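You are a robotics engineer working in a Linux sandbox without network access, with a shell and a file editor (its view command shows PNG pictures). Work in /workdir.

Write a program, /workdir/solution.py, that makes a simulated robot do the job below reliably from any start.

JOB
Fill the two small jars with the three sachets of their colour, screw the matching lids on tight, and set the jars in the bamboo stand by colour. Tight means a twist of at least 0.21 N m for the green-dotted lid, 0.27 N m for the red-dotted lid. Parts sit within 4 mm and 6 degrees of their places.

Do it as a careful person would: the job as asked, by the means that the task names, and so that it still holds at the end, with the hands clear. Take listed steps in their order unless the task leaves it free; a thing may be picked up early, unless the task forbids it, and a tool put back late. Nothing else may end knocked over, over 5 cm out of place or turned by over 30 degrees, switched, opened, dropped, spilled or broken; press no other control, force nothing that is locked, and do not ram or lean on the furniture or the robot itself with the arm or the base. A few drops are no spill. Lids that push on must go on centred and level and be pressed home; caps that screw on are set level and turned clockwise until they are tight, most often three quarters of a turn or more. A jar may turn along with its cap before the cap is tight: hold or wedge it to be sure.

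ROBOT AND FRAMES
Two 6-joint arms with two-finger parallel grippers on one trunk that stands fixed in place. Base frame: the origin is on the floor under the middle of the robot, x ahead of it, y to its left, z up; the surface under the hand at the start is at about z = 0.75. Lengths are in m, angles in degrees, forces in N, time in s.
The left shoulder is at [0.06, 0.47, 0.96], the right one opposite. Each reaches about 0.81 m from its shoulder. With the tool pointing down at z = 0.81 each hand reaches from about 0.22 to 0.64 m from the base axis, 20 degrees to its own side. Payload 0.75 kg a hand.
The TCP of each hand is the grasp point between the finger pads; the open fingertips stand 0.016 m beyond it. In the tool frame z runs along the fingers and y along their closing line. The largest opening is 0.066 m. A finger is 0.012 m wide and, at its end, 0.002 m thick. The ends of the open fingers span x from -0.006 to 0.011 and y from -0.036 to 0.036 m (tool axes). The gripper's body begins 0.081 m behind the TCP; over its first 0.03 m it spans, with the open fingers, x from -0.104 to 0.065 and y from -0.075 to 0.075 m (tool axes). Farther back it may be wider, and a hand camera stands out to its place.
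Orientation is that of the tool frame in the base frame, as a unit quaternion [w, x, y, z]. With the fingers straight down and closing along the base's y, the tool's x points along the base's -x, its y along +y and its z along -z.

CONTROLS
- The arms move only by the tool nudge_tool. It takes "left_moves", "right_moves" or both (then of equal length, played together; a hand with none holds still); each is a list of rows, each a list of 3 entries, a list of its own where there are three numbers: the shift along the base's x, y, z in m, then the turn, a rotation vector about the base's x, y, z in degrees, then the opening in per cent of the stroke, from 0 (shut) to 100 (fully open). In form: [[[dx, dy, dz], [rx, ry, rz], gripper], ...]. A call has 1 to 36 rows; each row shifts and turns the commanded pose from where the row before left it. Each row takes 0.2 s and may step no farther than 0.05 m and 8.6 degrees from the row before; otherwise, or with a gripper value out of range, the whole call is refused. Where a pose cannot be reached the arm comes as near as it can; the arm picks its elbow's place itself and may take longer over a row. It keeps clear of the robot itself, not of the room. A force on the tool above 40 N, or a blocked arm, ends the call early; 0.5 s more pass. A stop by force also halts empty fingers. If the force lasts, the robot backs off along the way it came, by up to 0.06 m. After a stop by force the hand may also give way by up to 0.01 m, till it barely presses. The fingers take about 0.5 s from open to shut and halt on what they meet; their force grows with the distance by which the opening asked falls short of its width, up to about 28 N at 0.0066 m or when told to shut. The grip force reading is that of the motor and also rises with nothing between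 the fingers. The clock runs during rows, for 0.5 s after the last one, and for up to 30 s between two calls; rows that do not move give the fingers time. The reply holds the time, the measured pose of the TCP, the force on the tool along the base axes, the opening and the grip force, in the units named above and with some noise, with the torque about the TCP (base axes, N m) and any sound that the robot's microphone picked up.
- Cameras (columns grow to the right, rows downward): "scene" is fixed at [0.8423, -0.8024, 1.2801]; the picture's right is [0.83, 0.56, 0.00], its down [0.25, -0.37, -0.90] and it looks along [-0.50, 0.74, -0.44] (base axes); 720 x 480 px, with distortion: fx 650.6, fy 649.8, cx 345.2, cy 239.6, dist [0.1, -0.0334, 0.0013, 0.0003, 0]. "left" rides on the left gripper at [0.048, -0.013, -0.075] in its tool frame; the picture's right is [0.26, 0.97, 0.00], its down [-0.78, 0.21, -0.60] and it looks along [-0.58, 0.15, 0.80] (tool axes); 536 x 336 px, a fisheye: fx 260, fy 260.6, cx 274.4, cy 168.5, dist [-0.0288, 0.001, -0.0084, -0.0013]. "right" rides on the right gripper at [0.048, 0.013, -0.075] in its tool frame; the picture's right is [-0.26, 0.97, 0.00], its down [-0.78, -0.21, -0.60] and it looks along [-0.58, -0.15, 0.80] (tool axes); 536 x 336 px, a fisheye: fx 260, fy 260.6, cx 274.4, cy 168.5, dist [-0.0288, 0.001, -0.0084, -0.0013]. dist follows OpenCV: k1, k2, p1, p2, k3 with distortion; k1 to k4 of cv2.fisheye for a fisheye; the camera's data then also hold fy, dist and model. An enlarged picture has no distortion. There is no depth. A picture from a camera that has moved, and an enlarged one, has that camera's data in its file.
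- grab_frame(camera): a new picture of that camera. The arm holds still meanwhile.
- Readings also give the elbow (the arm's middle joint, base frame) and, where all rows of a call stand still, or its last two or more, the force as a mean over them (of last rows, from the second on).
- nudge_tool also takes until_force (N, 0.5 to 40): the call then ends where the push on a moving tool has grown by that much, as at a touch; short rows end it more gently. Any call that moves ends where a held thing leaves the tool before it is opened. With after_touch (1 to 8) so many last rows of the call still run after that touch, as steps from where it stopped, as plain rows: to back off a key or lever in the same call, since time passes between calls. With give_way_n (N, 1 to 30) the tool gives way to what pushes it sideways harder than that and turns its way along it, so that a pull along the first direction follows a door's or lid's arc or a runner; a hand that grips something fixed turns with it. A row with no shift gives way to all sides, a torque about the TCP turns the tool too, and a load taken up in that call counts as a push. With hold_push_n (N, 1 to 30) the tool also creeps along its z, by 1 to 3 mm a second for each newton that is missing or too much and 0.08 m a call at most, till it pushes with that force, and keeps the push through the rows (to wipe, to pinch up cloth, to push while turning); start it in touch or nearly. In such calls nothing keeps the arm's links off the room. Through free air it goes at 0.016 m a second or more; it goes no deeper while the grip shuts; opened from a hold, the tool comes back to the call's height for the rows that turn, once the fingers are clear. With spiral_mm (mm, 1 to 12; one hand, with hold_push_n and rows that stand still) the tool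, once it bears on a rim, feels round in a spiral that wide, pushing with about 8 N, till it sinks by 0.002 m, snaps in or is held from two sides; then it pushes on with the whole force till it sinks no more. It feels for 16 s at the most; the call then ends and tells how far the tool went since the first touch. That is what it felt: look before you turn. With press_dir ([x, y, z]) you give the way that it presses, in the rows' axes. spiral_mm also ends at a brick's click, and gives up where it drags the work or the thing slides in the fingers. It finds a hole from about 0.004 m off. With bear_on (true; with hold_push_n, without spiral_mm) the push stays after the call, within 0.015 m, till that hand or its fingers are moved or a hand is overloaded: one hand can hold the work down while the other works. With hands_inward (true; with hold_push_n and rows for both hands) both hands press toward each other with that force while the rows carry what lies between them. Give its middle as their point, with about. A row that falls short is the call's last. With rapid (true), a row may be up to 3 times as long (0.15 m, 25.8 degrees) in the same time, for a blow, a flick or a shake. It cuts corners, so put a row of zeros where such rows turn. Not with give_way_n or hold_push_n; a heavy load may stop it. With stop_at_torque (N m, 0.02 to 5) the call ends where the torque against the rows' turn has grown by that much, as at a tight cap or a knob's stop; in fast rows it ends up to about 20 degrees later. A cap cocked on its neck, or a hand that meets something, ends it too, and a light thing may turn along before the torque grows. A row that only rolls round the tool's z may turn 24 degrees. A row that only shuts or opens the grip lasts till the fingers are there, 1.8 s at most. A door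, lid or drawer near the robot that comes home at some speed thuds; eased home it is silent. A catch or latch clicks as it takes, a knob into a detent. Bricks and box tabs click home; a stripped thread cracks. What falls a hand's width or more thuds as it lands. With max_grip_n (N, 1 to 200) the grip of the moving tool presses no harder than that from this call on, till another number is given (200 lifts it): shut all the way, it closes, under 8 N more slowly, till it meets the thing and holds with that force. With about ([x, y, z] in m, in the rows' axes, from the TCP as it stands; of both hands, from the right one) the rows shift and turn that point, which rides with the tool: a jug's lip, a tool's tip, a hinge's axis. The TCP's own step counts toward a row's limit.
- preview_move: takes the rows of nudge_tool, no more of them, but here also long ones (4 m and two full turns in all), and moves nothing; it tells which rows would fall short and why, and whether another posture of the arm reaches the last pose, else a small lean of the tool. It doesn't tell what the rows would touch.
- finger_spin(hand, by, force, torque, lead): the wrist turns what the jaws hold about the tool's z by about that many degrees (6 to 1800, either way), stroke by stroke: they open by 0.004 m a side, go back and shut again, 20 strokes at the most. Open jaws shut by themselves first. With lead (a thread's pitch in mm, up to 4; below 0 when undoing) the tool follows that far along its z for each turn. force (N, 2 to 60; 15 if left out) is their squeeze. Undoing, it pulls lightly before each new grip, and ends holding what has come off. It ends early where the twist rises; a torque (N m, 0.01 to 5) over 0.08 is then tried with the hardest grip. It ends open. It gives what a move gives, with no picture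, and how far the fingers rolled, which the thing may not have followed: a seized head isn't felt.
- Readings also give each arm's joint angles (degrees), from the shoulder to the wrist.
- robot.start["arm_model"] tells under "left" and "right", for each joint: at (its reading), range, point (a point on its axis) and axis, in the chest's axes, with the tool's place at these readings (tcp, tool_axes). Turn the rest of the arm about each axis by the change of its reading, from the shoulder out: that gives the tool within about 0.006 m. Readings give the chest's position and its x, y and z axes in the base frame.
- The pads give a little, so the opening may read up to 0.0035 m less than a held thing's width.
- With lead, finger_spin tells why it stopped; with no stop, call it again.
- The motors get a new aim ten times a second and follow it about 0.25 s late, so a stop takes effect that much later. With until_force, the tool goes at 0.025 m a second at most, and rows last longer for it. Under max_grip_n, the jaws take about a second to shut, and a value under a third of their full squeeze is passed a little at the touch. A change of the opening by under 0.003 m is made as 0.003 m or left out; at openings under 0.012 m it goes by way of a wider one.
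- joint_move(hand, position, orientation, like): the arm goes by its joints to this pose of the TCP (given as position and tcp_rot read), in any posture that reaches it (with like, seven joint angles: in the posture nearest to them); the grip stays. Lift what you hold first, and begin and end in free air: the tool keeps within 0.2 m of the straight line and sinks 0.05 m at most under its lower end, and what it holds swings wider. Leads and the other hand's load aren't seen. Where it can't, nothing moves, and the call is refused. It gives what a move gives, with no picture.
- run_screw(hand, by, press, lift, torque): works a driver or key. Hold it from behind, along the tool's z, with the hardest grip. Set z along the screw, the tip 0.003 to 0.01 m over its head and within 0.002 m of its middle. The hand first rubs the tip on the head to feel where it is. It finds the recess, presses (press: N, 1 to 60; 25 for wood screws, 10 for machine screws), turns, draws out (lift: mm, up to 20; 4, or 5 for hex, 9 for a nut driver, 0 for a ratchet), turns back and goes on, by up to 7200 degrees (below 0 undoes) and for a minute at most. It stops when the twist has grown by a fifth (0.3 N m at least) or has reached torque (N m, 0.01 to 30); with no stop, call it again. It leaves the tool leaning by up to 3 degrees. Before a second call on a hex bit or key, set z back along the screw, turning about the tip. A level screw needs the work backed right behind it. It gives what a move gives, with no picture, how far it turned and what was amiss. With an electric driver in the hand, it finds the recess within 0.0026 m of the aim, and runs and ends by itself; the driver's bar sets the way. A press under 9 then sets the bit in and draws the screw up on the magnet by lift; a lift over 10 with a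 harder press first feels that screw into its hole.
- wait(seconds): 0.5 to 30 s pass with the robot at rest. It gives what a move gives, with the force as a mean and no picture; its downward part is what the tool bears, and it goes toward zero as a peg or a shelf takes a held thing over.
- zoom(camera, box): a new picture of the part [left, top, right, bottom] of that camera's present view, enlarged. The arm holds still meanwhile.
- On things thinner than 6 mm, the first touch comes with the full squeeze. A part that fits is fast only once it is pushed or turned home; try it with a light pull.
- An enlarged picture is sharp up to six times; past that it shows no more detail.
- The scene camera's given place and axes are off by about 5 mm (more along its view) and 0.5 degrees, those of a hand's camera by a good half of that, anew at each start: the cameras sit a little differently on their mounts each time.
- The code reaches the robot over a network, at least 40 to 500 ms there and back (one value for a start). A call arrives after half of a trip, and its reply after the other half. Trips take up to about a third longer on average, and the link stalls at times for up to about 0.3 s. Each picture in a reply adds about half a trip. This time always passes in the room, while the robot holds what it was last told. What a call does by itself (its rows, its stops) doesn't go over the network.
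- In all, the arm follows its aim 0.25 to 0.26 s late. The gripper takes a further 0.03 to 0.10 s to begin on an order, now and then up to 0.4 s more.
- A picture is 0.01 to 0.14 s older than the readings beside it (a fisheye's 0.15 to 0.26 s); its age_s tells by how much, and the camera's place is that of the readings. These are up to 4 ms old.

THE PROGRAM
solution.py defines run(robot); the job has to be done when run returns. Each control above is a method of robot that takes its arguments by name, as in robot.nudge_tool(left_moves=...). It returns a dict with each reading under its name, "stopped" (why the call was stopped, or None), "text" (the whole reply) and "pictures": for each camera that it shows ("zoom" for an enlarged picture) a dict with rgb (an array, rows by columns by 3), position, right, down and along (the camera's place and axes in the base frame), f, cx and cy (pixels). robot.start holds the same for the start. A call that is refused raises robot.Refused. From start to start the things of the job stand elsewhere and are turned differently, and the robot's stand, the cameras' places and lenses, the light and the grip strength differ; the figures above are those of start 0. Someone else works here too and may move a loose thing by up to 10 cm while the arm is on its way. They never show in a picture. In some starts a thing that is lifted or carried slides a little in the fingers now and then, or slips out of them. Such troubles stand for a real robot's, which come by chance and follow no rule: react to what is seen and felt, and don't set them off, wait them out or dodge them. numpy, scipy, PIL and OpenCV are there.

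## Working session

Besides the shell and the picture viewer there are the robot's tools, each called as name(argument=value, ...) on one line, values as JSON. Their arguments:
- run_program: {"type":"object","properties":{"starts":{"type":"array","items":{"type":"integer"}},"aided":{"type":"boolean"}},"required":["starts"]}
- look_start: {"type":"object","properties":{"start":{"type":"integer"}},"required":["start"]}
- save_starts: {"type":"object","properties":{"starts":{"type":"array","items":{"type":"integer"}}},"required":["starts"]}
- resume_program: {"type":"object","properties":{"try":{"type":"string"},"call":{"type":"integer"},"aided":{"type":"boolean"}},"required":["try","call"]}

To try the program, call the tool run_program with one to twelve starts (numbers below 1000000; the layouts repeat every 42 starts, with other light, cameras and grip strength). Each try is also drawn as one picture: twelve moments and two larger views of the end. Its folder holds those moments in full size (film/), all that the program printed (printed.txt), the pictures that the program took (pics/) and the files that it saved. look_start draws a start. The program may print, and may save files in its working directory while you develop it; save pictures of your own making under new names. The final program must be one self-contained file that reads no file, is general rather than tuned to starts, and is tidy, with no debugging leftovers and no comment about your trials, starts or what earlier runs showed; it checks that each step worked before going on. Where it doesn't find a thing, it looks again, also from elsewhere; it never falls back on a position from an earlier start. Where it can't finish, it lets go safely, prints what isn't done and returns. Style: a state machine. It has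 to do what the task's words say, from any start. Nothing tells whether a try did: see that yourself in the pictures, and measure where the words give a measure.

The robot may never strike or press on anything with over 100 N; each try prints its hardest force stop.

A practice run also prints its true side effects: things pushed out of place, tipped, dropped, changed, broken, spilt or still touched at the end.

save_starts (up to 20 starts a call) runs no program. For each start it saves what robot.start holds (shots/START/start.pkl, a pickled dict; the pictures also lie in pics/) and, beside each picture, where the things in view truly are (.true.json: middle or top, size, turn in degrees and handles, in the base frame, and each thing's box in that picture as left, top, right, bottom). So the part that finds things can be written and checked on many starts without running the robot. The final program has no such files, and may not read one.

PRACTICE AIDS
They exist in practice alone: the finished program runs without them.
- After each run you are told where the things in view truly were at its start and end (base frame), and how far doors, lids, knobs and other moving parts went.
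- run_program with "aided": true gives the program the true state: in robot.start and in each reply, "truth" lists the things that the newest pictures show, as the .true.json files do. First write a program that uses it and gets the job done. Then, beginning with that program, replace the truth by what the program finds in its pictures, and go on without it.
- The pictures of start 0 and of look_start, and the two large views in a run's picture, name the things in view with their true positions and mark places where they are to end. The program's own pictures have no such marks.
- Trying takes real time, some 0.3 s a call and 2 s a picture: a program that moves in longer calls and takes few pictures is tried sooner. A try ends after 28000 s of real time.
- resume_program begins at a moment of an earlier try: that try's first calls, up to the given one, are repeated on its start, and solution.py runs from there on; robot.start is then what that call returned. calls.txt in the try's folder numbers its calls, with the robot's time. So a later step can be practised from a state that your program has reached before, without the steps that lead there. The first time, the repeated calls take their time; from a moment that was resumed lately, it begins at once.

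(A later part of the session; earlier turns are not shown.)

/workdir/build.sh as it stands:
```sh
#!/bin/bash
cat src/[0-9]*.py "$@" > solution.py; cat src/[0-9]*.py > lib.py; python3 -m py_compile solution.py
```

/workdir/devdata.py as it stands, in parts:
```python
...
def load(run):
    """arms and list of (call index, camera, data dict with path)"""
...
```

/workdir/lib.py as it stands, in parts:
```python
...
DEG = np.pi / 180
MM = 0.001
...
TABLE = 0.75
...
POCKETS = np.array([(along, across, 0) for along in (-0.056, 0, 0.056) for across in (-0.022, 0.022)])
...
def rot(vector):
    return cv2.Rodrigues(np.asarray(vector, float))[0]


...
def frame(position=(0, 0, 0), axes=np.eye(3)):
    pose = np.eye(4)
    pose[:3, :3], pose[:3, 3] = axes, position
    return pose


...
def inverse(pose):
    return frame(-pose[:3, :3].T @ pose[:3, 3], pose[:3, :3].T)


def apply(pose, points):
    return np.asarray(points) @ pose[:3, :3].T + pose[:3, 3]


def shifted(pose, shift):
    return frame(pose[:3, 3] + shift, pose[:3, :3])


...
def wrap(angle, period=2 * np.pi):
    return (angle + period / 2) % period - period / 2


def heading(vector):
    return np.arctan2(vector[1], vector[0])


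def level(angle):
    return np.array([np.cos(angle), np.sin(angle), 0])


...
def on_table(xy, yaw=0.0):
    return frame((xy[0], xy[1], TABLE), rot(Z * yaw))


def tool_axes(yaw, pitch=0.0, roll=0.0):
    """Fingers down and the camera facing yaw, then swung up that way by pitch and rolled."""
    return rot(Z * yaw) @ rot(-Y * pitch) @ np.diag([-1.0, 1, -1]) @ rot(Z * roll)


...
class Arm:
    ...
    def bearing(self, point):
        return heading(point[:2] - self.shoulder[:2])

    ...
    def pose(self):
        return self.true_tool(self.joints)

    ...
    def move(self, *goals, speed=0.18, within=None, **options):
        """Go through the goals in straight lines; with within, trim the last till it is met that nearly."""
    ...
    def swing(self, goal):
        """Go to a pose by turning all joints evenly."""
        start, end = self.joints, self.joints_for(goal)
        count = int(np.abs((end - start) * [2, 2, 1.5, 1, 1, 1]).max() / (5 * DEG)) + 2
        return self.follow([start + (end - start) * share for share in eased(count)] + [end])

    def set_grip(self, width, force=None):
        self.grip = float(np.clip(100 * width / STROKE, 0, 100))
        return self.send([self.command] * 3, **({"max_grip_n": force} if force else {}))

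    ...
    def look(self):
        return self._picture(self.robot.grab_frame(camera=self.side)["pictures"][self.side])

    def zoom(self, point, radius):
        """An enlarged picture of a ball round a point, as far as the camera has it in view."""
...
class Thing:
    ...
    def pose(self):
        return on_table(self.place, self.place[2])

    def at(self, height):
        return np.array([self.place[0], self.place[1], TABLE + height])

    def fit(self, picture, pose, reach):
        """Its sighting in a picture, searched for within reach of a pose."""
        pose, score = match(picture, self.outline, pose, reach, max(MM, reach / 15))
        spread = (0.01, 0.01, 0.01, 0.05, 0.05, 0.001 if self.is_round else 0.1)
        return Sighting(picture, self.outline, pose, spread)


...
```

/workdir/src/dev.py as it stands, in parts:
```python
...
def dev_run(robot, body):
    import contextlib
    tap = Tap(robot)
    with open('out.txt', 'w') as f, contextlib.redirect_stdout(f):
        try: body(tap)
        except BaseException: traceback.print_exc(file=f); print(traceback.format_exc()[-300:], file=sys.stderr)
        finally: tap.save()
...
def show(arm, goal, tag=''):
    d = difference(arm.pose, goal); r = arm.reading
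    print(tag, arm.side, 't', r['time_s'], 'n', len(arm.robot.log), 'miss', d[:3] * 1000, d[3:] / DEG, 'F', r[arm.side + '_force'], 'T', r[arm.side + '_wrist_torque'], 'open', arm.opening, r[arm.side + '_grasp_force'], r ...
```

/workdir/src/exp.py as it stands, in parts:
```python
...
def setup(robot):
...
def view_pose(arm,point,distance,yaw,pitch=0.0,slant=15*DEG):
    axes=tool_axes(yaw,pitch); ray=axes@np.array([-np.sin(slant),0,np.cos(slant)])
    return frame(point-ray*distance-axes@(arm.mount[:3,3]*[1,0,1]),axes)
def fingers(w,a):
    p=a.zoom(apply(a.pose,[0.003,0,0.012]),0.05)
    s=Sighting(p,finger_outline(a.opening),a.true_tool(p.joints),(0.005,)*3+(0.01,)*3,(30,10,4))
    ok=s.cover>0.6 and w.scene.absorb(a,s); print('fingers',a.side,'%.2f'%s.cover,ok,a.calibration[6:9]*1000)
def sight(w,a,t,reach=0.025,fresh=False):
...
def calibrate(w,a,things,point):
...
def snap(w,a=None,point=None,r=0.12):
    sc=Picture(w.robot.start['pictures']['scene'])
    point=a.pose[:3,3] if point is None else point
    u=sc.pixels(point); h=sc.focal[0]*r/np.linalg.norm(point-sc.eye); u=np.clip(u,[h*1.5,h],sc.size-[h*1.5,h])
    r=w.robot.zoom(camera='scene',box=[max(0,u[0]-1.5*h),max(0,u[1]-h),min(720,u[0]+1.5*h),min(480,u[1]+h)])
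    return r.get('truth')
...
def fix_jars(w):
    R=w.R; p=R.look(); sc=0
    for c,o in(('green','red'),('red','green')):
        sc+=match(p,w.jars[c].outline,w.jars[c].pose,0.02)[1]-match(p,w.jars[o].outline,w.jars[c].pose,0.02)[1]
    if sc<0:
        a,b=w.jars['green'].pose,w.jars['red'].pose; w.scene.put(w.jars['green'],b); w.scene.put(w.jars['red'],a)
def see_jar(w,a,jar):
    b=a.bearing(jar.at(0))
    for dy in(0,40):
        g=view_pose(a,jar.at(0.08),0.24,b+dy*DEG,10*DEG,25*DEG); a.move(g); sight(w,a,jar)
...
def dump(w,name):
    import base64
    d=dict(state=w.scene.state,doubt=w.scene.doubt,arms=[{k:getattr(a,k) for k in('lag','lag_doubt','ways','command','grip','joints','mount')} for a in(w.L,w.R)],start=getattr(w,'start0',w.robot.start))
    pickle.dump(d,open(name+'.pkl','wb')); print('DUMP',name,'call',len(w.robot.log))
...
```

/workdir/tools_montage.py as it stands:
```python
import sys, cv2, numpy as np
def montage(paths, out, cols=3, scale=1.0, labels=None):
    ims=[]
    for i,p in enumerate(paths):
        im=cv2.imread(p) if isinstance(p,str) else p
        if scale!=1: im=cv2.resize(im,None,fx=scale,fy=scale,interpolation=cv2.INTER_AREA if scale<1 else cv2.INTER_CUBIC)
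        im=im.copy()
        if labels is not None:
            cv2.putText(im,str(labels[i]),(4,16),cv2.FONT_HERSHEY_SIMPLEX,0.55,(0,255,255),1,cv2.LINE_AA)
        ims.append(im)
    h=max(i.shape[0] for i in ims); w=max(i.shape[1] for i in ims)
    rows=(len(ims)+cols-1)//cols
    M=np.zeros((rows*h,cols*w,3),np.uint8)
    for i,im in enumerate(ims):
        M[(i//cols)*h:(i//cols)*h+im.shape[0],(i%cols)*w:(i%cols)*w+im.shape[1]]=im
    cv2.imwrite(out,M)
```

View /workdir/runs/014_start2/film.png

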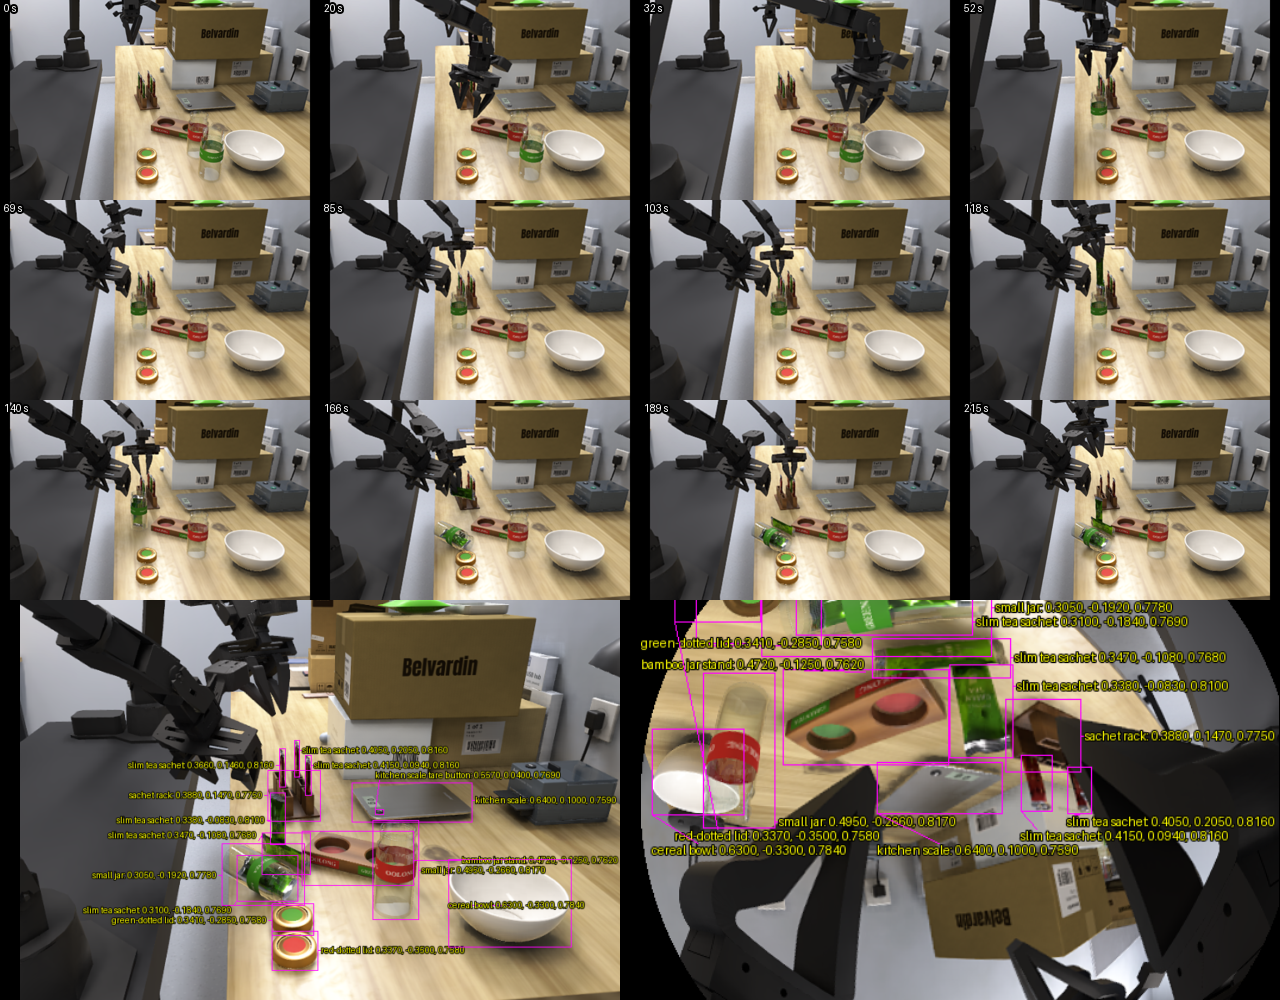

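```bash
cd /workdir && cat > mont.py <<'E'
import sys
from devdata import *
from tools_montage import montage
run=sys.argv[1]; a,b=int(sys.argv[2]),int(sys.argv[3]); cams=sys.argv[4].split(','); cols=int(sys.argv[5]) if len(sys.argv)>5 else 4; sc=float(sys.argv[6]) if len(sys.argv)>6 else 0.7
arms,pics,log,start=load('runs/'+run)
ids=[i for i in pics if a<=i<=b and pics[i][0] in cams]
montage([pics[i][1]['path'] for i in ids],'tmp/m.png',cols,sc,[f'{i} {pics[i][0]}' for i in ids]); print(ids)
E
python3 mont.py 014_start2 86 132 right 4 0.7
```

```text
[90, 93, 95, 100, 123, 126, 128]
```

View /workdir/tmp/m.png

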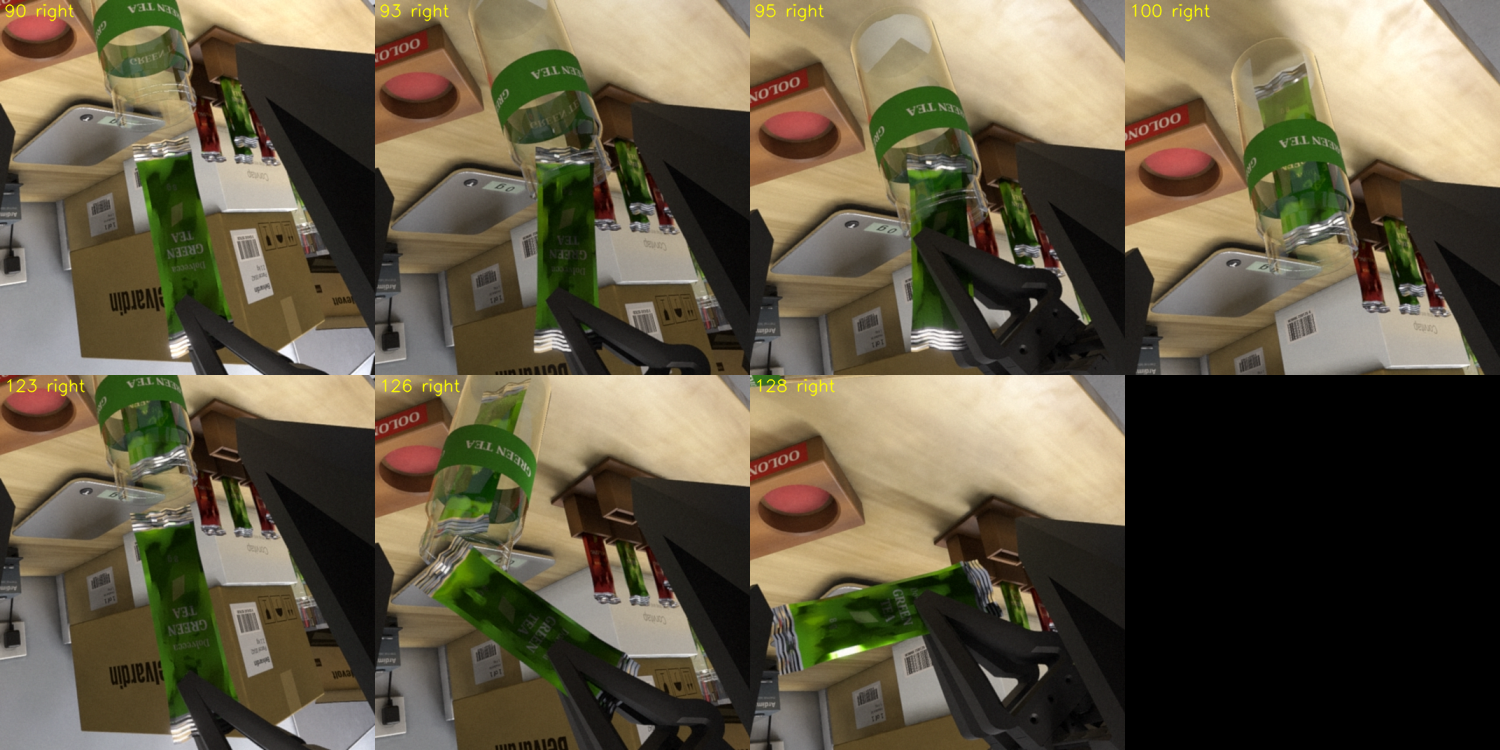

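```bash
cd /workdir
cat >> src/exp.py <<'E'
def injar(T,J,r=0.05):
    out=[]
    for t in T or []:
        if t['name']=='small jar' and np.linalg.norm(apply(inverse(J),t['centre'])[:2])<r: c=np.array(t['centre']); out.append('jar %s t%d'%(apply(inverse(J),c)*1000,t['tilt']))
    for t in T or []:
        if 'slim' in t['name'] and np.linalg.norm(apply(inverse(J),t['centre'])[:2])<r: out.append('%s y%d t%d'%(np.round((np.array(t['centre'])-c)@J[:3,:3]*1000),wrap(t['yaw']*DEG-heading(J[:3,0]),np.pi)/DEG,t['tilt']))
    print('    T',' | '.join(out))
def side_take(w,jar):
    R=w.R; b=R.bearing(jar.at(0)); ax=tool_axes(b,83*DEG); p=jar.at(0)-level(b)*0.006
    R.move(frame(p+Z*0.25,tool_axes(b,40*DEG))); R.swing(frame(p+Z*0.25,ax)); R.move(frame(p+Z*0.17,ax),within=MM)
    g=frame(p+Z*0.085,ax); R.move(g,speed=0.05,within=MM); sight(w,R,jar,0.008); R.set_grip(0,200); show(R,g,'side shut')
    return inverse(R.pose)@on_table(jar.place,b)
E
cat > body.py <<'E'
def body(robot):
    w=setup(robot); L,R=w.L,w.R
    L.move(shifted(L.pose,Z*0.02))
    calibrate(w,R,[*w.lids.values(),w.stand],(w.lids['red'].at(0)+w.lids['green'].at(0))/2)
    fix_jars(w)
    for jar in w.jars.values(): see_jar(w,R,jar)
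    c=w.rack.at(0.025); b=L.bearing(c); yaw=w.rack.place[2]; first=True
    for y,pitch,d,sl in((b,0,0.34,15),(yaw,10,0.32,15),(b+45*DEG,15,0.32,15),(b,35,0.32,15),(yaw,35,0.30,15)):
        g=view_pose(L,c,d,y,pitch*DEG,sl*DEG); L.move(g)
        if first: fingers(w,L); first=False
        sight(w,L,w.rack); sight(w,L,w.stand)
    P=35*DEG
    for col,pks,tl in(('red',(1,2,5),15),('green',(0,4,3),0)):
        jar=w.jars[col]; home=on_table(jar.place,R.bearing(jar.at(0))); H=side_take(w,jar)@frame(axes=rot(-Z*np.pi/2)); home=home@frame(axes=rot(-Z*np.pi/2))
        J=frame((0.35,-0.07,TABLE+0.03),rot(Z*-38*DEG)@rot(-X*tl*DEG)); G=inverse(H)
        R.move(shifted(home,Z*0.15)@G,shifted(J,Z*0.12)@G,J@G,within=MM); show(R,J@G,'station'); J=R.pose@H
        def tool(n,z,lean=0,x=0): return J@frame((x,n,z),rot(-X*lean*DEG))@S
        S=frame(Z*0.11,tool_axes(0,P)); L.move(tool(0,0.15),within=MM)
        p=L.zoom(apply(J,Z*0.09),0.06); s=jar.fit(p,J,0.015); print('left sees jar',s.cover,(inverse(J)@s.pose)[:3,3]*1000,apply(inverse(J)@s.pose,Z*0.077)*1000,(inverse(J)@s.pose)[:3,2]/DEG)
        if s.cover>0.4: JL=shifted(J,J[:3,:3]@((apply(inverse(J)@s.pose,Z*0.077))*[1,1,0])); J=JL
        dump(w,col)
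        for k,pk in enumerate(pks):
            foot=w.rack.pose@frame(POCKETS[pk]+Z*0.006)
            L.grip=36; L.move(shifted(foot@S,Z*0.16),shifted(foot@S,Z*0.045),within=MM)
            g=foot@S; L.move(g,within=MM,speed=0.05); S=inverse(foot)@L.pose; S[1,3]=0; S[:3,:3]=tool_axes(0,P)
            L.set_grip(0,8); show(L,g,'shut')
            L.move(shifted(g,Z*0.06),speed=0.06); L.move(shifted(g,Z*0.19))
            g=tool(-0.002,0.146); L.move(tool(-0.002,0.165),g,within=0.7*MM); show(L,g,'over'); L.look(); R.look(); injar(snap(w,L,apply(J,Z*0.15)),J)
            n=(0,-0.004,-0.007)[k]
            g=tool(n,0.129); L.move(tool(-0.002,0.129),g,speed=0.02); show(L,g,'entry')
            g=tool(n,0.112); L.move(g,speed=0.02); show(L,g,'past')
            g=tool(n,0.045) if tl else tool((-0.002,-0.007,-0.011)[k],0.045,5); L.move(g,speed=0.04); show(L,g,'in'); injar(snap(w,L,apply(J,Z*0.1)),J)
            L.set_grip(0.02); L.move(shifted(g,J[:3,2]*0.05)); L.zoom(apply(J,Z*0.125),0.035); R.look(); injar(snap(w,L,apply(J,Z*0.1)),J)
            S=frame(Z*0.11,tool_axes(0,P)); L.move(tool(0,0.15))
        L.move(shifted(w.rack.pose@S,Z*0.16))
        R.move(shifted(J,Z*0.12)@G,shifted(home,Z*0.15)@G,shifted(home,Z*0.01)@G); R.move(home@G,speed=0.02,learn=False); R.set_grip(0.066); R.move(shifted(home,Z*0.16)@G,speed=0.08); injar(snap(w,L,apply(home,Z*0.1)),home)
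        R.swing(frame(R.pose[:3,3],tool_axes(R.bearing(jar.at(0)),40*DEG)))
def run(robot): dev_run(robot,body)
E
./build.sh src/dev.py src/exp.py body.py
```

```text
(no output)
```

run_program(starts=[2], aided=true)

```text
start 2: the program ran to its end; ended at 417 s after 262 calls; force stops 0; side effects: none; picture: runs/015_start2/film.png
truly, at the start (base frame, m): bamboo jar stand middle [0.472, -0.125, 0.762], turned 147.0 degrees; small jar middle [0.501, -0.362, 0.817], turned 7.0 degrees; slim tea sachet middle [0.362, 0.201, 0.816], turned -85.0 degrees; slim tea sachet middle [0.371, 0.09, 0.816], turned -85.0 degrees; slim tea sachet middle [0.41, 0.149, 0.816], turned -85.0 degrees; small jar middle [0.495, -0.266, 0.817], turned 0.0 degrees; slim tea sachet middle [0.367, 0.146, 0.816], turned -85.0 degrees; slim tea sachet middle [0.406, 0.205, 0.816], turned -85.0 degrees; slim tea sachet middle [0.415, 0.094, 0.816], turned -85.0 degrees; green-dotted lid middle [0.345, -0.265, 0.758], turned -90.0 degrees; red-dotted lid middle [0.337, -0.35, 0.758], turned -96.0 degrees; sachet rack middle [0.389, 0.147, 0.775], turned -85.0 degrees; kitchen scale tare button middle [0.557, 0.04, 0.769], slid to -0.0 (shut 0.0, open 0.002); kitchen scale middle [0.64, 0.1, 0.759], turned -87.0 degrees
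truly, at the end (base frame, m): bamboo jar stand middle [0.472, -0.125, 0.762], turned 147.0 degrees; small jar middle [0.519, -0.36, 0.817], turned 4.0 degrees; slim tea sachet middle [0.507, -0.357, 0.815], turned -100.0 degrees; slim tea sachet middle [0.436, -0.173, 0.754], turned -123.0 degrees; slim tea sachet middle [0.522, -0.36, 0.814], turned -100.0 degrees; small jar middle [0.499, -0.261, 0.817], turned 0.0 degrees; slim tea sachet middle [0.496, -0.261, 0.815], turned -70.0 degrees; slim tea sachet middle [0.508, -0.258, 0.815], turned -70.0 degrees; slim tea sachet middle [0.49, -0.266, 0.815], turned -70.0 degrees; green-dotted lid middle [0.345, -0.265, 0.758], turned -90.0 degrees; red-dotted lid middle [0.337, -0.35, 0.758], turned -96.0 degrees; sachet rack middle [0.389, 0.147, 0.775], turned -85.0 degrees; cereal bowl middle [0.63, -0.33, 0.784], turned -90.0 degrees; kitchen scale tare button middle [0.557, 0.04, 0.769], slid to -0.0 (shut 0.0, open 0.002); kitchen scale middle [0.64, 0.1, 0.759], turned -87.0 degrees; big white box middle [0.641, 0.415, 0.827], turned -92.0 degrees
truly, parts that move: kitchen scale tare button slides from 0 (shut) to 2 (open) mm: -0 at the start, -0 to -0 on the way, -0 at the end
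```

```bash
cd /workdir && grep -v "sight" runs/015_start2/out.txt | sed -n '6,200p' | cut -c1-230 | sed -E 's/ T \[[^]]*\]//'
```

```text
cal [ 0.14 -0.16 -0.07 -2.74 -0.6  -0.75] [ 1.43 -0.43 -1.13] sd [0.97 0.29 0.35 0.14 0.19 0.93]
fingers left 0.96 True [-0.09  0.84 -3.55]
side shut right t 68.8 n 52 miss [-0.42  2.16 -1.84] [0.4  0.13 0.06] F [-5.1, -2.4, 8.8] open 0.0573 26.6 
station right t 76.4 n 55 miss [ 0.63 -0.29 -0.23] [-0.16 -0.09 -0.28] F [-2.1, -0.5, -8.9] open 0.0573 26.1 
left sees jar 0.0 [ -2.48 -20.34  -5.47] [ -2.48 -20.34  71.53] [ 0.   0.  57.3]
DUMP red call 62
shut left t 100.1 n 69 miss [-0.71 -1.17  1.69] [ 0.01 -0.13 -0.38] F [0.4, -0.1, -0.9] open 0.0059 8.9 
over left t 112.4 n 76 miss [-0.27 -0.34  0.06] [ 0.1  -0.13  0.09] F [7.4, -12.3, 2.0] open 0.0059 9.5 
    T jar [-4.38  2.65 76.54] t14 | [ -1.  -7. 130.] y0 t75
entry left t 116.1 n 80 miss [-0.44  0.12 -2.97] [ 0.07  0.29 -0.14] F [9.4, -14.9, 2.7] open 0.0059 8.9 
past left t 118.0 n 81 miss [ 0.16 -0.67 -0.13] [-0.06  0.18 -0.08] F [2.6, -1.7, 5.8] open 0.0059 9.2 
in left t 121.2 n 82 miss [-0.43 -0.92  0.41] [0.01 0.07 0.07] F [2.5, -1.9, 5.2] open 0.0059 8.6 
    T jar [-4.38  2.39 77.51] t14 | [-1. -6. 27.] y0 t75
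    T jar [-4.38  2.39 77.51] t14 | [-1.  7. -2.] y-10 t76
shut left t 140.3 n 95 miss [ 2.01 -0.24  3.3 ] [-0.24 -0.31  0.29] F [-0.6, -1.7, 0.2] open 0.0059 9.1 
over left t 153.8 n 103 miss [-0.39 -1.1   1.2 ] [-0.27 -0.05  0.08] F [7.8, -15.0, 3.3] open 0.0059 9.0 
    T jar [-4.99  2.63 79.65] t14 | [  0.  -9. 126.] y0 t74 | [ 0.  7. -2.] y-10 t77
entry left t 157.4 n 107 miss [-0.91 -0.8  -1.13] [ 0.35 -0.12 -0.11] F [-5.6, 9.0, -0.2] open 0.0059 8.6 
past left t 159.6 n 108 miss [-0.05 -1.08  0.76] [-0.25 -0.07  0.07] F [2.8, -2.0, 5.7] open 0.0059 9.3 
in left t 162.8 n 109 miss [-0.3  -0.5   0.69] [-0.01  0.16 -0.21] F [1.9, -3.3, 4.7] open 0.0059 8.6 
    T jar [-4.99  2.63 79.65] t14 | [-0. -9. 24.] y0 t75 | [ 0.  7. -2.] y-10 t77
    T jar [-4.99  2.63 79.65] t12 | [-0.  1. -2.] y-4 t73 | [ 1. 11. -1.] y-4 t77
shut left t 184.1 n 124 miss [ 0.7  -0.26  0.37] [-0.07 -0.11  0.14] F [-4.9, 4.2, 2.6] open 0.0059 9.5 
over left t 197.7 n 132 miss [ 0.53 -0.33  0.45] [-0.06 -0.23  0.06] F [10.0, -14.7, 1.9] open 0.0059 9.4 
    T jar [-4.99  2.63 79.65] t12 | [-1. -0. -2.] y-4 t73 | [ 0. 10. -1.] y-4 t77 | [  1.  -6. 127.] y0 t75
entry left t 201.5 n 136 miss [-0.88 -1.08 -0.97] [ 0.34 -0.14 -0.15] F [-5.4, 10.0, -2.7] open 0.0059 9.2 
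past left t 203.7 n 137 miss [-0.36 -0.58  2.1 ] [-0.14 -0.09  0.09] F [2.0, -2.3, 5.0] open 0.0059 9.4 
in left t 207.1 n 138 miss [ 0.06 -0.9   0.9 ] [-0.54 -0.23  0.15] F [2.1, -2.8, 5.1] open 0.0059 9.6 
    T jar [-4.99  2.63 79.65] t12 | [-0. -1. -2.] y-4 t73 | [ 1.  9. -2.] y-4 t77 | [  1. -13.  26.] y0 t76
    T jar [-4.99  2.63 79.65] t9 | [-0.  1. -2.] y-6 t75 | [ 1. 13. -1.] y-6 t83 | [ 2. -7. -3.] y-6 t75
    T jar [-6.04  6.61 67.  ] t0 | [-1. -3. -2.] y-4 t88 | [ 1.  9. -2.] y-4 t96 | [  1. -10.  -2.] y-4 t87
side shut right t 253.4 n 164 miss [ 0.25 -0.33 -1.2 ] [-0.09 -0.05 -0.11] F [4.8, -0.1, 0.7] open 0.0567 26.1 
station right t 260.2 n 166 miss [-0.46 -0.01 -0.06] [-0.08 -0.06  0.13] F [-4.0, -4.2, 6.3] open 0.0567 26.3 
left sees jar 0.0 [ -2.63 -21.05  -0.01] [ -2.63 -21.05  76.99] [ 0.  -0.  57.3]
DUMP green call 169
shut left t 279.2 n 177 miss [0.24 0.52 1.71] [-0.01 -0.33 -0.03] F [6.2, -3.4, -0.1] open 0.0059 8.7 
over left t 292.8 n 185 miss [ 0.06 -0.37  1.02] [-0.25 -0.18 -0.14] F [6.0, -19.6, 4.2] open 0.0059 8.9 
    T jar [-2.29  2.05 67.07] t1 | [ -2.  -6. 141.] y0 t89
entry left t 296.4 n 189 miss [-0.79 -0.38  0.26] [-0.05 -0.03 -0.09] F [7.0, -21.5, 3.5] open 0.0059 8.5 
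past left t 298.6 n 190 miss [ 1.43 -0.19  1.4 ] [-0.13 -0.02 -0.1 ] F [2.1, -4.5, 5.8] open 0.0059 8.3 
in left t 302.0 n 191 miss [-1.43 -0.78  1.06] [ 0.1  -0.33 -0.12] F [0.5, -3.6, 4.2] open 0.0059 8.5 
    T jar [-2.29  2.05 66.07] t1 | [-3. -2. 40.] y0 t85
    T jar [-2.29  2.05 66.07] t1 | [-1.  2. -2.] y-9 t84
shut left t 324.9 n 207 miss [ 0.75 -0.9   2.53] [-0.42 -0.42  0.2 ] F [7.9, -5.3, 0.1] open 0.0059 9.3 
over left t 334.8 n 212 miss [-0.24 -0.13 -0.28] [-0.05 -0.09  0.16] F [-8.0, 19.7, -6.8] open 0.0059 9.6 
    T jar [-2.29  2.05 65.07] t0 | [-0.  4. -2.] y-21 t85 | [ -4.  -6. 140.] y0 t89
entry left t 338.4 n 216 miss [ 0.03 -1.19  3.72] [-0.38 -0.29 -0.07] F [0.4, 0.2, 3.9] open 0.0059 9.7 
past left t 340.8 n 217 miss [ 2.22 -1.36  4.32] [-0.73 -0.58  0.13] F [0.8, -2.6, 4.3] open 0.0062 8.1 
in left t 344.2 n 218 miss [ 3.56 -0.93  9.54] [-0.86 -0.76  0.12] F [4.1, -7.4, 8.7] open 0.0062 7.9 
    T jar [-9.67  0.12 61.08] t3 | [ 0.  3. -2.] y-21 t89 | [ 27.   2. 100.] y-5 t84
    T jar [-3.88  0.82 61.07] t3 | [-3. -5. -2.] y-17 t95
shut left t 367.6 n 234 miss [-0.88 -0.72 -0.09] [-0.16  0.32 -0.12] F [1.6, 0.1, 5.6] open 0.0059 8.2 
over left t 381.1 n 242 miss [ 0.83 -0.16  0.66] [-0.12 -0.18  0.26] F [7.8, -19.6, 2.4] open 0.0059 8.2 
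    T jar [-2.29  2.05 63.07] t3 | [-4. -7. -3.] y-9 t94 | [ -2.  -4. 147.] y0 t91
entry left t 384.9 n 246 miss [ 1.51  1.12 -0.  ] [ 0.1   0.05 -0.11] F [-7.2, 19.5, -5.5] open 0.0059 8.5 
past left t 387.1 n 247 miss [ 0.57 -0.08  1.36] [-0.12 -0.23  0.15] F [2.9, -4.7, 4.8] open 0.0062 9.0 
in left t 390.5 n 248 miss [ 2.95 -1.38 11.27] [-1.41 -0.96  0.12] F [2.3, -5.2, 9.0] open 0.0065 6.4 
    T jar [-4.49  1.61 59.07] t10 | [-3. -4. -6.] y-37 t103 | [ 11.  -4. 105.] y-2 t84
    T jar [-3.7   2.23 60.07] t11 | [-4. -8. -4.] y-23 t101 | [ 3.  1. -2.] y-23 t107
    T jar [ 0.13 16.32 67.  ] t0 | [ -6. -11.  -2.] y-23 t88 | [ 1.  3. -3.] y-23 t102
```

```bash
cd /workdir
python3 mont.py 015_start2 55 150 right,left 4 0.72
```

```text
[62, 77, 78, 86, 87, 104, 105, 113, 114, 133, 134, 142, 143]
```

View /workdir/tmp/m.png

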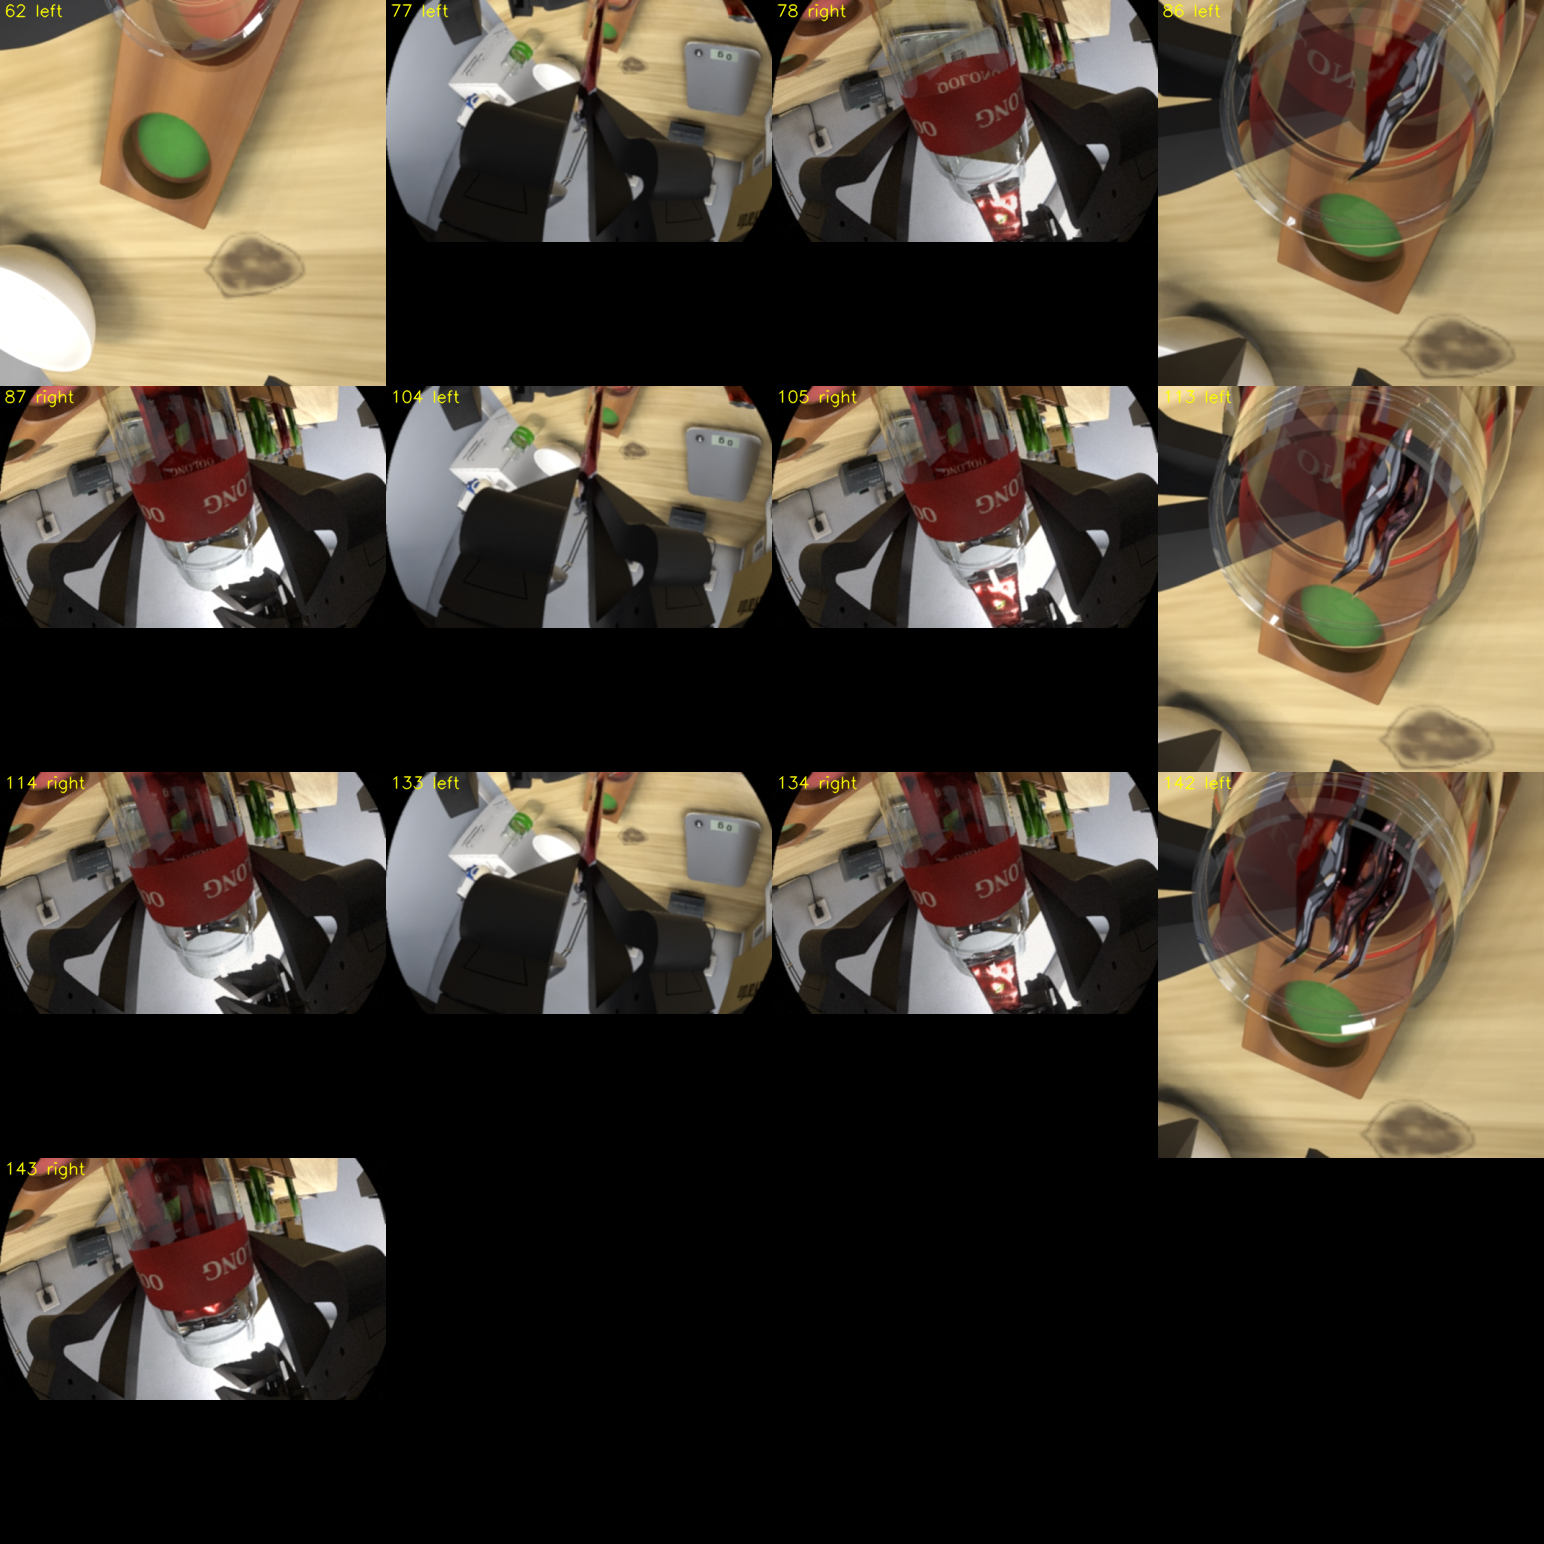

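```bash
cd /workdir && python3 - <<'E'
import pickle,numpy as np
log=pickle.load(open('runs/015_start2/log.pkl','rb'))
last=None
for i,(n,k,r) in enumerate(log):
    if 'right_position' in r and 48<i<220:
        p=np.array(r['right_position'])
        if last is None or np.abs(p-last).max()>0.0007: print(i+1,r['time_s'],[x for x in k if 'moves' in x],p,r['right_joint angles'],r['right_force']); last=p
    if r.get('truth') and k.get('camera')=='scene' and 48<i<150: print('   ',i+1,[(t['centre'],t['tilt'],t['foot_top_z']) for t in r['truth'] if t['name']=='small jar' and t['centre'][1]>-0.2])
E
```

```text
50 66.8 ['right_moves'] [ 0.4952 -0.2856  0.8319] [24.0, 39.1, 0.0, 133.4, 2.5, -75.0, 0.8] [-5.0, -0.4, 8.1]
53 74.0 ['right_moves'] [ 0.3706 -0.07    0.8572] [53.9, 26.4, 0.0, 126.6, 7.1, -40.1, -1.1] [-4.5, -6.8, 5.7]
54 75.2 ['right_moves'] [ 0.3697 -0.0681  0.8596] [54.4, 26.2, 0.0, 126.5, 7.9, -40.3, -1.9] [-0.9, -2.1, -11.9]
56 79.8 ['left_moves'] [ 0.3704 -0.0669  0.8618] [54.4, 26.1, 0.0, 126.3, 7.8, -40.3, -1.9] [-0.3, 1.0, -8.6]
59 83.3 ['left_moves'] [ 0.3707 -0.0666  0.8627] [54.4, 26.0, 0.0, 126.2, 7.8, -40.3, -1.9] [1.1, 0.9, -7.9]
63 90.1 ['left_moves'] [ 0.3709 -0.0662  0.8643] [54.3, 25.8, 0.0, 126.2, 7.5, -40.2, -1.6] [1.4, 2.6, -8.9]
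67 95.8 ['left_moves'] [ 0.3712 -0.0658  0.8653] [54.3, 25.7, 0.0, 126.2, 7.5, -40.1, -1.5] [1.8, 2.8, -7.6]
70 102.5 ['left_moves'] [ 0.3715 -0.0654  0.8666] [54.3, 25.6, 0.0, 126.1, 7.5, -40.1, -1.5] [1.3, 2.7, -6.3]
74 110.0 ['left_moves'] [ 0.3715 -0.0655  0.8674] [54.3, 25.5, 0.0, 126.1, 7.5, -40.1, -1.5] [1.9, 2.2, -5.6]
    79 [([0.361, -0.05, 0.853], 14, [0.778, 0.927])]
80 116.1 ['left_moves'] [ 0.3718 -0.0655  0.8684] [54.3, 25.4, 0.0, 126.1, 7.5, -40.0, -1.5] [1.2, 1.9, -6.3]
    83 [([0.361, -0.05, 0.854], 14, [0.779, 0.928])]
84 123.2 ['left_moves'] [ 0.3719 -0.0655  0.8691] [54.2, 25.3, 0.0, 126.1, 7.5, -40.0, -1.5] [1.4, 1.5, -4.1]
    88 [([0.361, -0.05, 0.854], 14, [0.78, 0.928])]
90 131.7 ['left_moves'] [ 0.3722 -0.0653  0.87  ] [54.2, 25.2, 0.0, 126.1, 7.4, -40.1, -1.5] [1.1, 0.9, -0.9]
97 144.7 ['left_moves'] [ 0.3718 -0.0652  0.8707] [54.3, 25.2, 0.0, 126.2, 7.4, -40.2, -1.5] [-0.1, 0.3, -2.4]
    106 [([0.361, -0.049, 0.856], 14, [0.782, 0.93])]
    110 [([0.361, -0.049, 0.856], 14, [0.782, 0.93])]
    115 [([0.361, -0.049, 0.856], 12, [0.782, 0.93])]
116 169.2 ['left_moves'] [ 0.372  -0.0651  0.8715] [54.2, 25.1, 0.0, 126.2, 7.4, -40.3, -1.4] [0.2, 1.2, -2.1]
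    135 [([0.361, -0.049, 0.856], 12, [0.783, 0.93])]
    139 [([0.361, -0.049, 0.856], 12, [0.783, 0.93])]
    144 [([0.361, -0.049, 0.856], 9, [0.784, 0.928])]
147 221.9 ['right_moves'] [ 0.4934 -0.2845  0.8394] [24.2, 37.4, 0.0, 134.1, 2.6, -74.1, 1.3] [-5.2, -1.9, 7.0]
148 223.5 ['right_moves'] [ 0.4954 -0.2852  0.8337] [24.1, 39.0, 0.0, 133.4, 2.8, -75.2, 1.1] [-5.5, -2.3, 8.2]
150 228.7 ['right_moves'] [ 0.4941 -0.2851  0.9958] [24.0, 5.2, 0.0, 136.3, 3.0, -44.9, 0.3] [0.8, -0.7, -10.7]
152 233.3 ['right_moves'] [ 0.488  -0.2774  0.9946] [23.7, 0.8, 0.0, 110.8, 2.5, 29.1, 0.4] [0.8, 1.0, -7.8]
153 235.0 ['right_moves'] [ 0.4958 -0.3667  1.0005] [12.7, -3.5, 0.0, 114.8, 2.8, 29.1, 0.4] [11.8, 4.1, 0.7]
154 239.2 ['right_moves'] [ 0.5008 -0.3801  0.9997] [12.5, 1.0, 0.0, 140.4, 3.0, -44.3, 0.4] [2.5, -1.1, 6.7]
155 240.8 ['right_moves'] [ 0.4998 -0.38    0.9188] [12.5, 17.8, 0.0, 142.2, 2.3, -62.4, 0.6] [2.2, 1.6, 6.4]
156 242.0 ['right_moves'] [ 0.4998 -0.3818  0.9186] [12.5, 17.9, 0.0, 142.2, 2.8, -62.5, 0.4] [1.7, 0.2, 6.6]
157 245.4 ['right_moves'] [ 0.5007 -0.3798  0.8349] [13.0, 38.1, 0.0, 138.1, 3.2, -78.9, 0.5] [-4.7, -0.2, 8.7]
158 246.6 ['right_moves'] [ 0.4999 -0.3827  0.8332] [12.4, 38.6, 0.0, 138.2, 2.6, -79.7, 0.4] [5.2, 1.8, 4.1]
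159 247.8 ['right_moves'] [ 0.5002 -0.3823  0.8361] [12.4, 38.1, 0.0, 138.3, 2.7, -79.4, 0.3] [5.2, -0.7, -12.8]
160 249.0 ['right_moves'] [ 0.4984 -0.382   0.8303] [12.7, 38.7, 0.0, 138.4, 3.0, -79.2, 0.3] [1.9, -1.7, 5.5]
161 250.2 ['right_moves'] [ 0.5009 -0.3813  0.8351] [12.7, 38.0, 0.0, 138.1, 3.1, -79.0, 0.3] [-3.9, -1.7, -8.3]
162 251.3 ['right_moves'] [ 0.4997 -0.3822  0.8331] [12.6, 38.3, 0.0, 138.3, 2.9, -79.1, 0.3] [5.3, 3.0, 4.7]
165 259.0 ['right_moves'] [ 0.357  -0.0869  0.8609] [54.9, 32.9, 0.0, 132.7, 6.9, -67.7, -0.7] [-3.7, -5.0, 6.2]
166 260.2 ['right_moves'] [ 0.3578 -0.087   0.8623] [54.6, 33.0, 0.0, 132.6, 6.5, -68.1, -0.6] [-4.0, -4.2, 6.3]
167 263.0 ['left_moves'] [ 0.3588 -0.0866  0.8628] [54.5, 33.0, 0.0, 132.5, 6.5, -68.1, -0.6] [-4.0, -3.1, 5.6]
174 273.3 ['left_moves'] [ 0.3596 -0.0862  0.8631] [54.5, 33.2, 0.0, 132.3, 6.5, -68.2, -0.6] [-1.5, -0.5, 3.4]
180 286.8 ['left_moves'] [ 0.36   -0.0863  0.8623] [54.4, 33.3, 0.0, 132.2, 6.4, -68.3, -0.6] [-1.3, -0.4, 2.6]
194 306.0 ['left_moves'] [ 0.3599 -0.0862  0.8615] [54.4, 33.5, 0.0, 132.2, 6.4, -68.4, -0.6] [-0.2, -0.3, 1.2]
207 324.9 ['left_moves'] [ 0.3597 -0.0864  0.8607] [54.4, 33.5, 0.0, 132.2, 6.4, -68.4, -0.6] [0.3, -0.4, 0.5]
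217 340.8 ['left_moves'] [ 0.3569 -0.0854  0.8571] [54.7, 33.8, 0.0, 132.2, 6.1, -68.0, -1.4] [-0.5, 1.7, -2.8]
218 344.2 ['left_moves'] [ 0.3533 -0.0829  0.856 ] [55.0, 33.9, 0.0, 132.3, 5.7, -68.0, -1.6] [-2.1, 2.2, -2.2]
220 347.2 ['left_moves'] [ 0.358  -0.0862  0.8563] [54.6, 33.9, 0.0, 132.3, 6.2, -68.1, -0.8] [-0.7, 0.4, -1.2]
```

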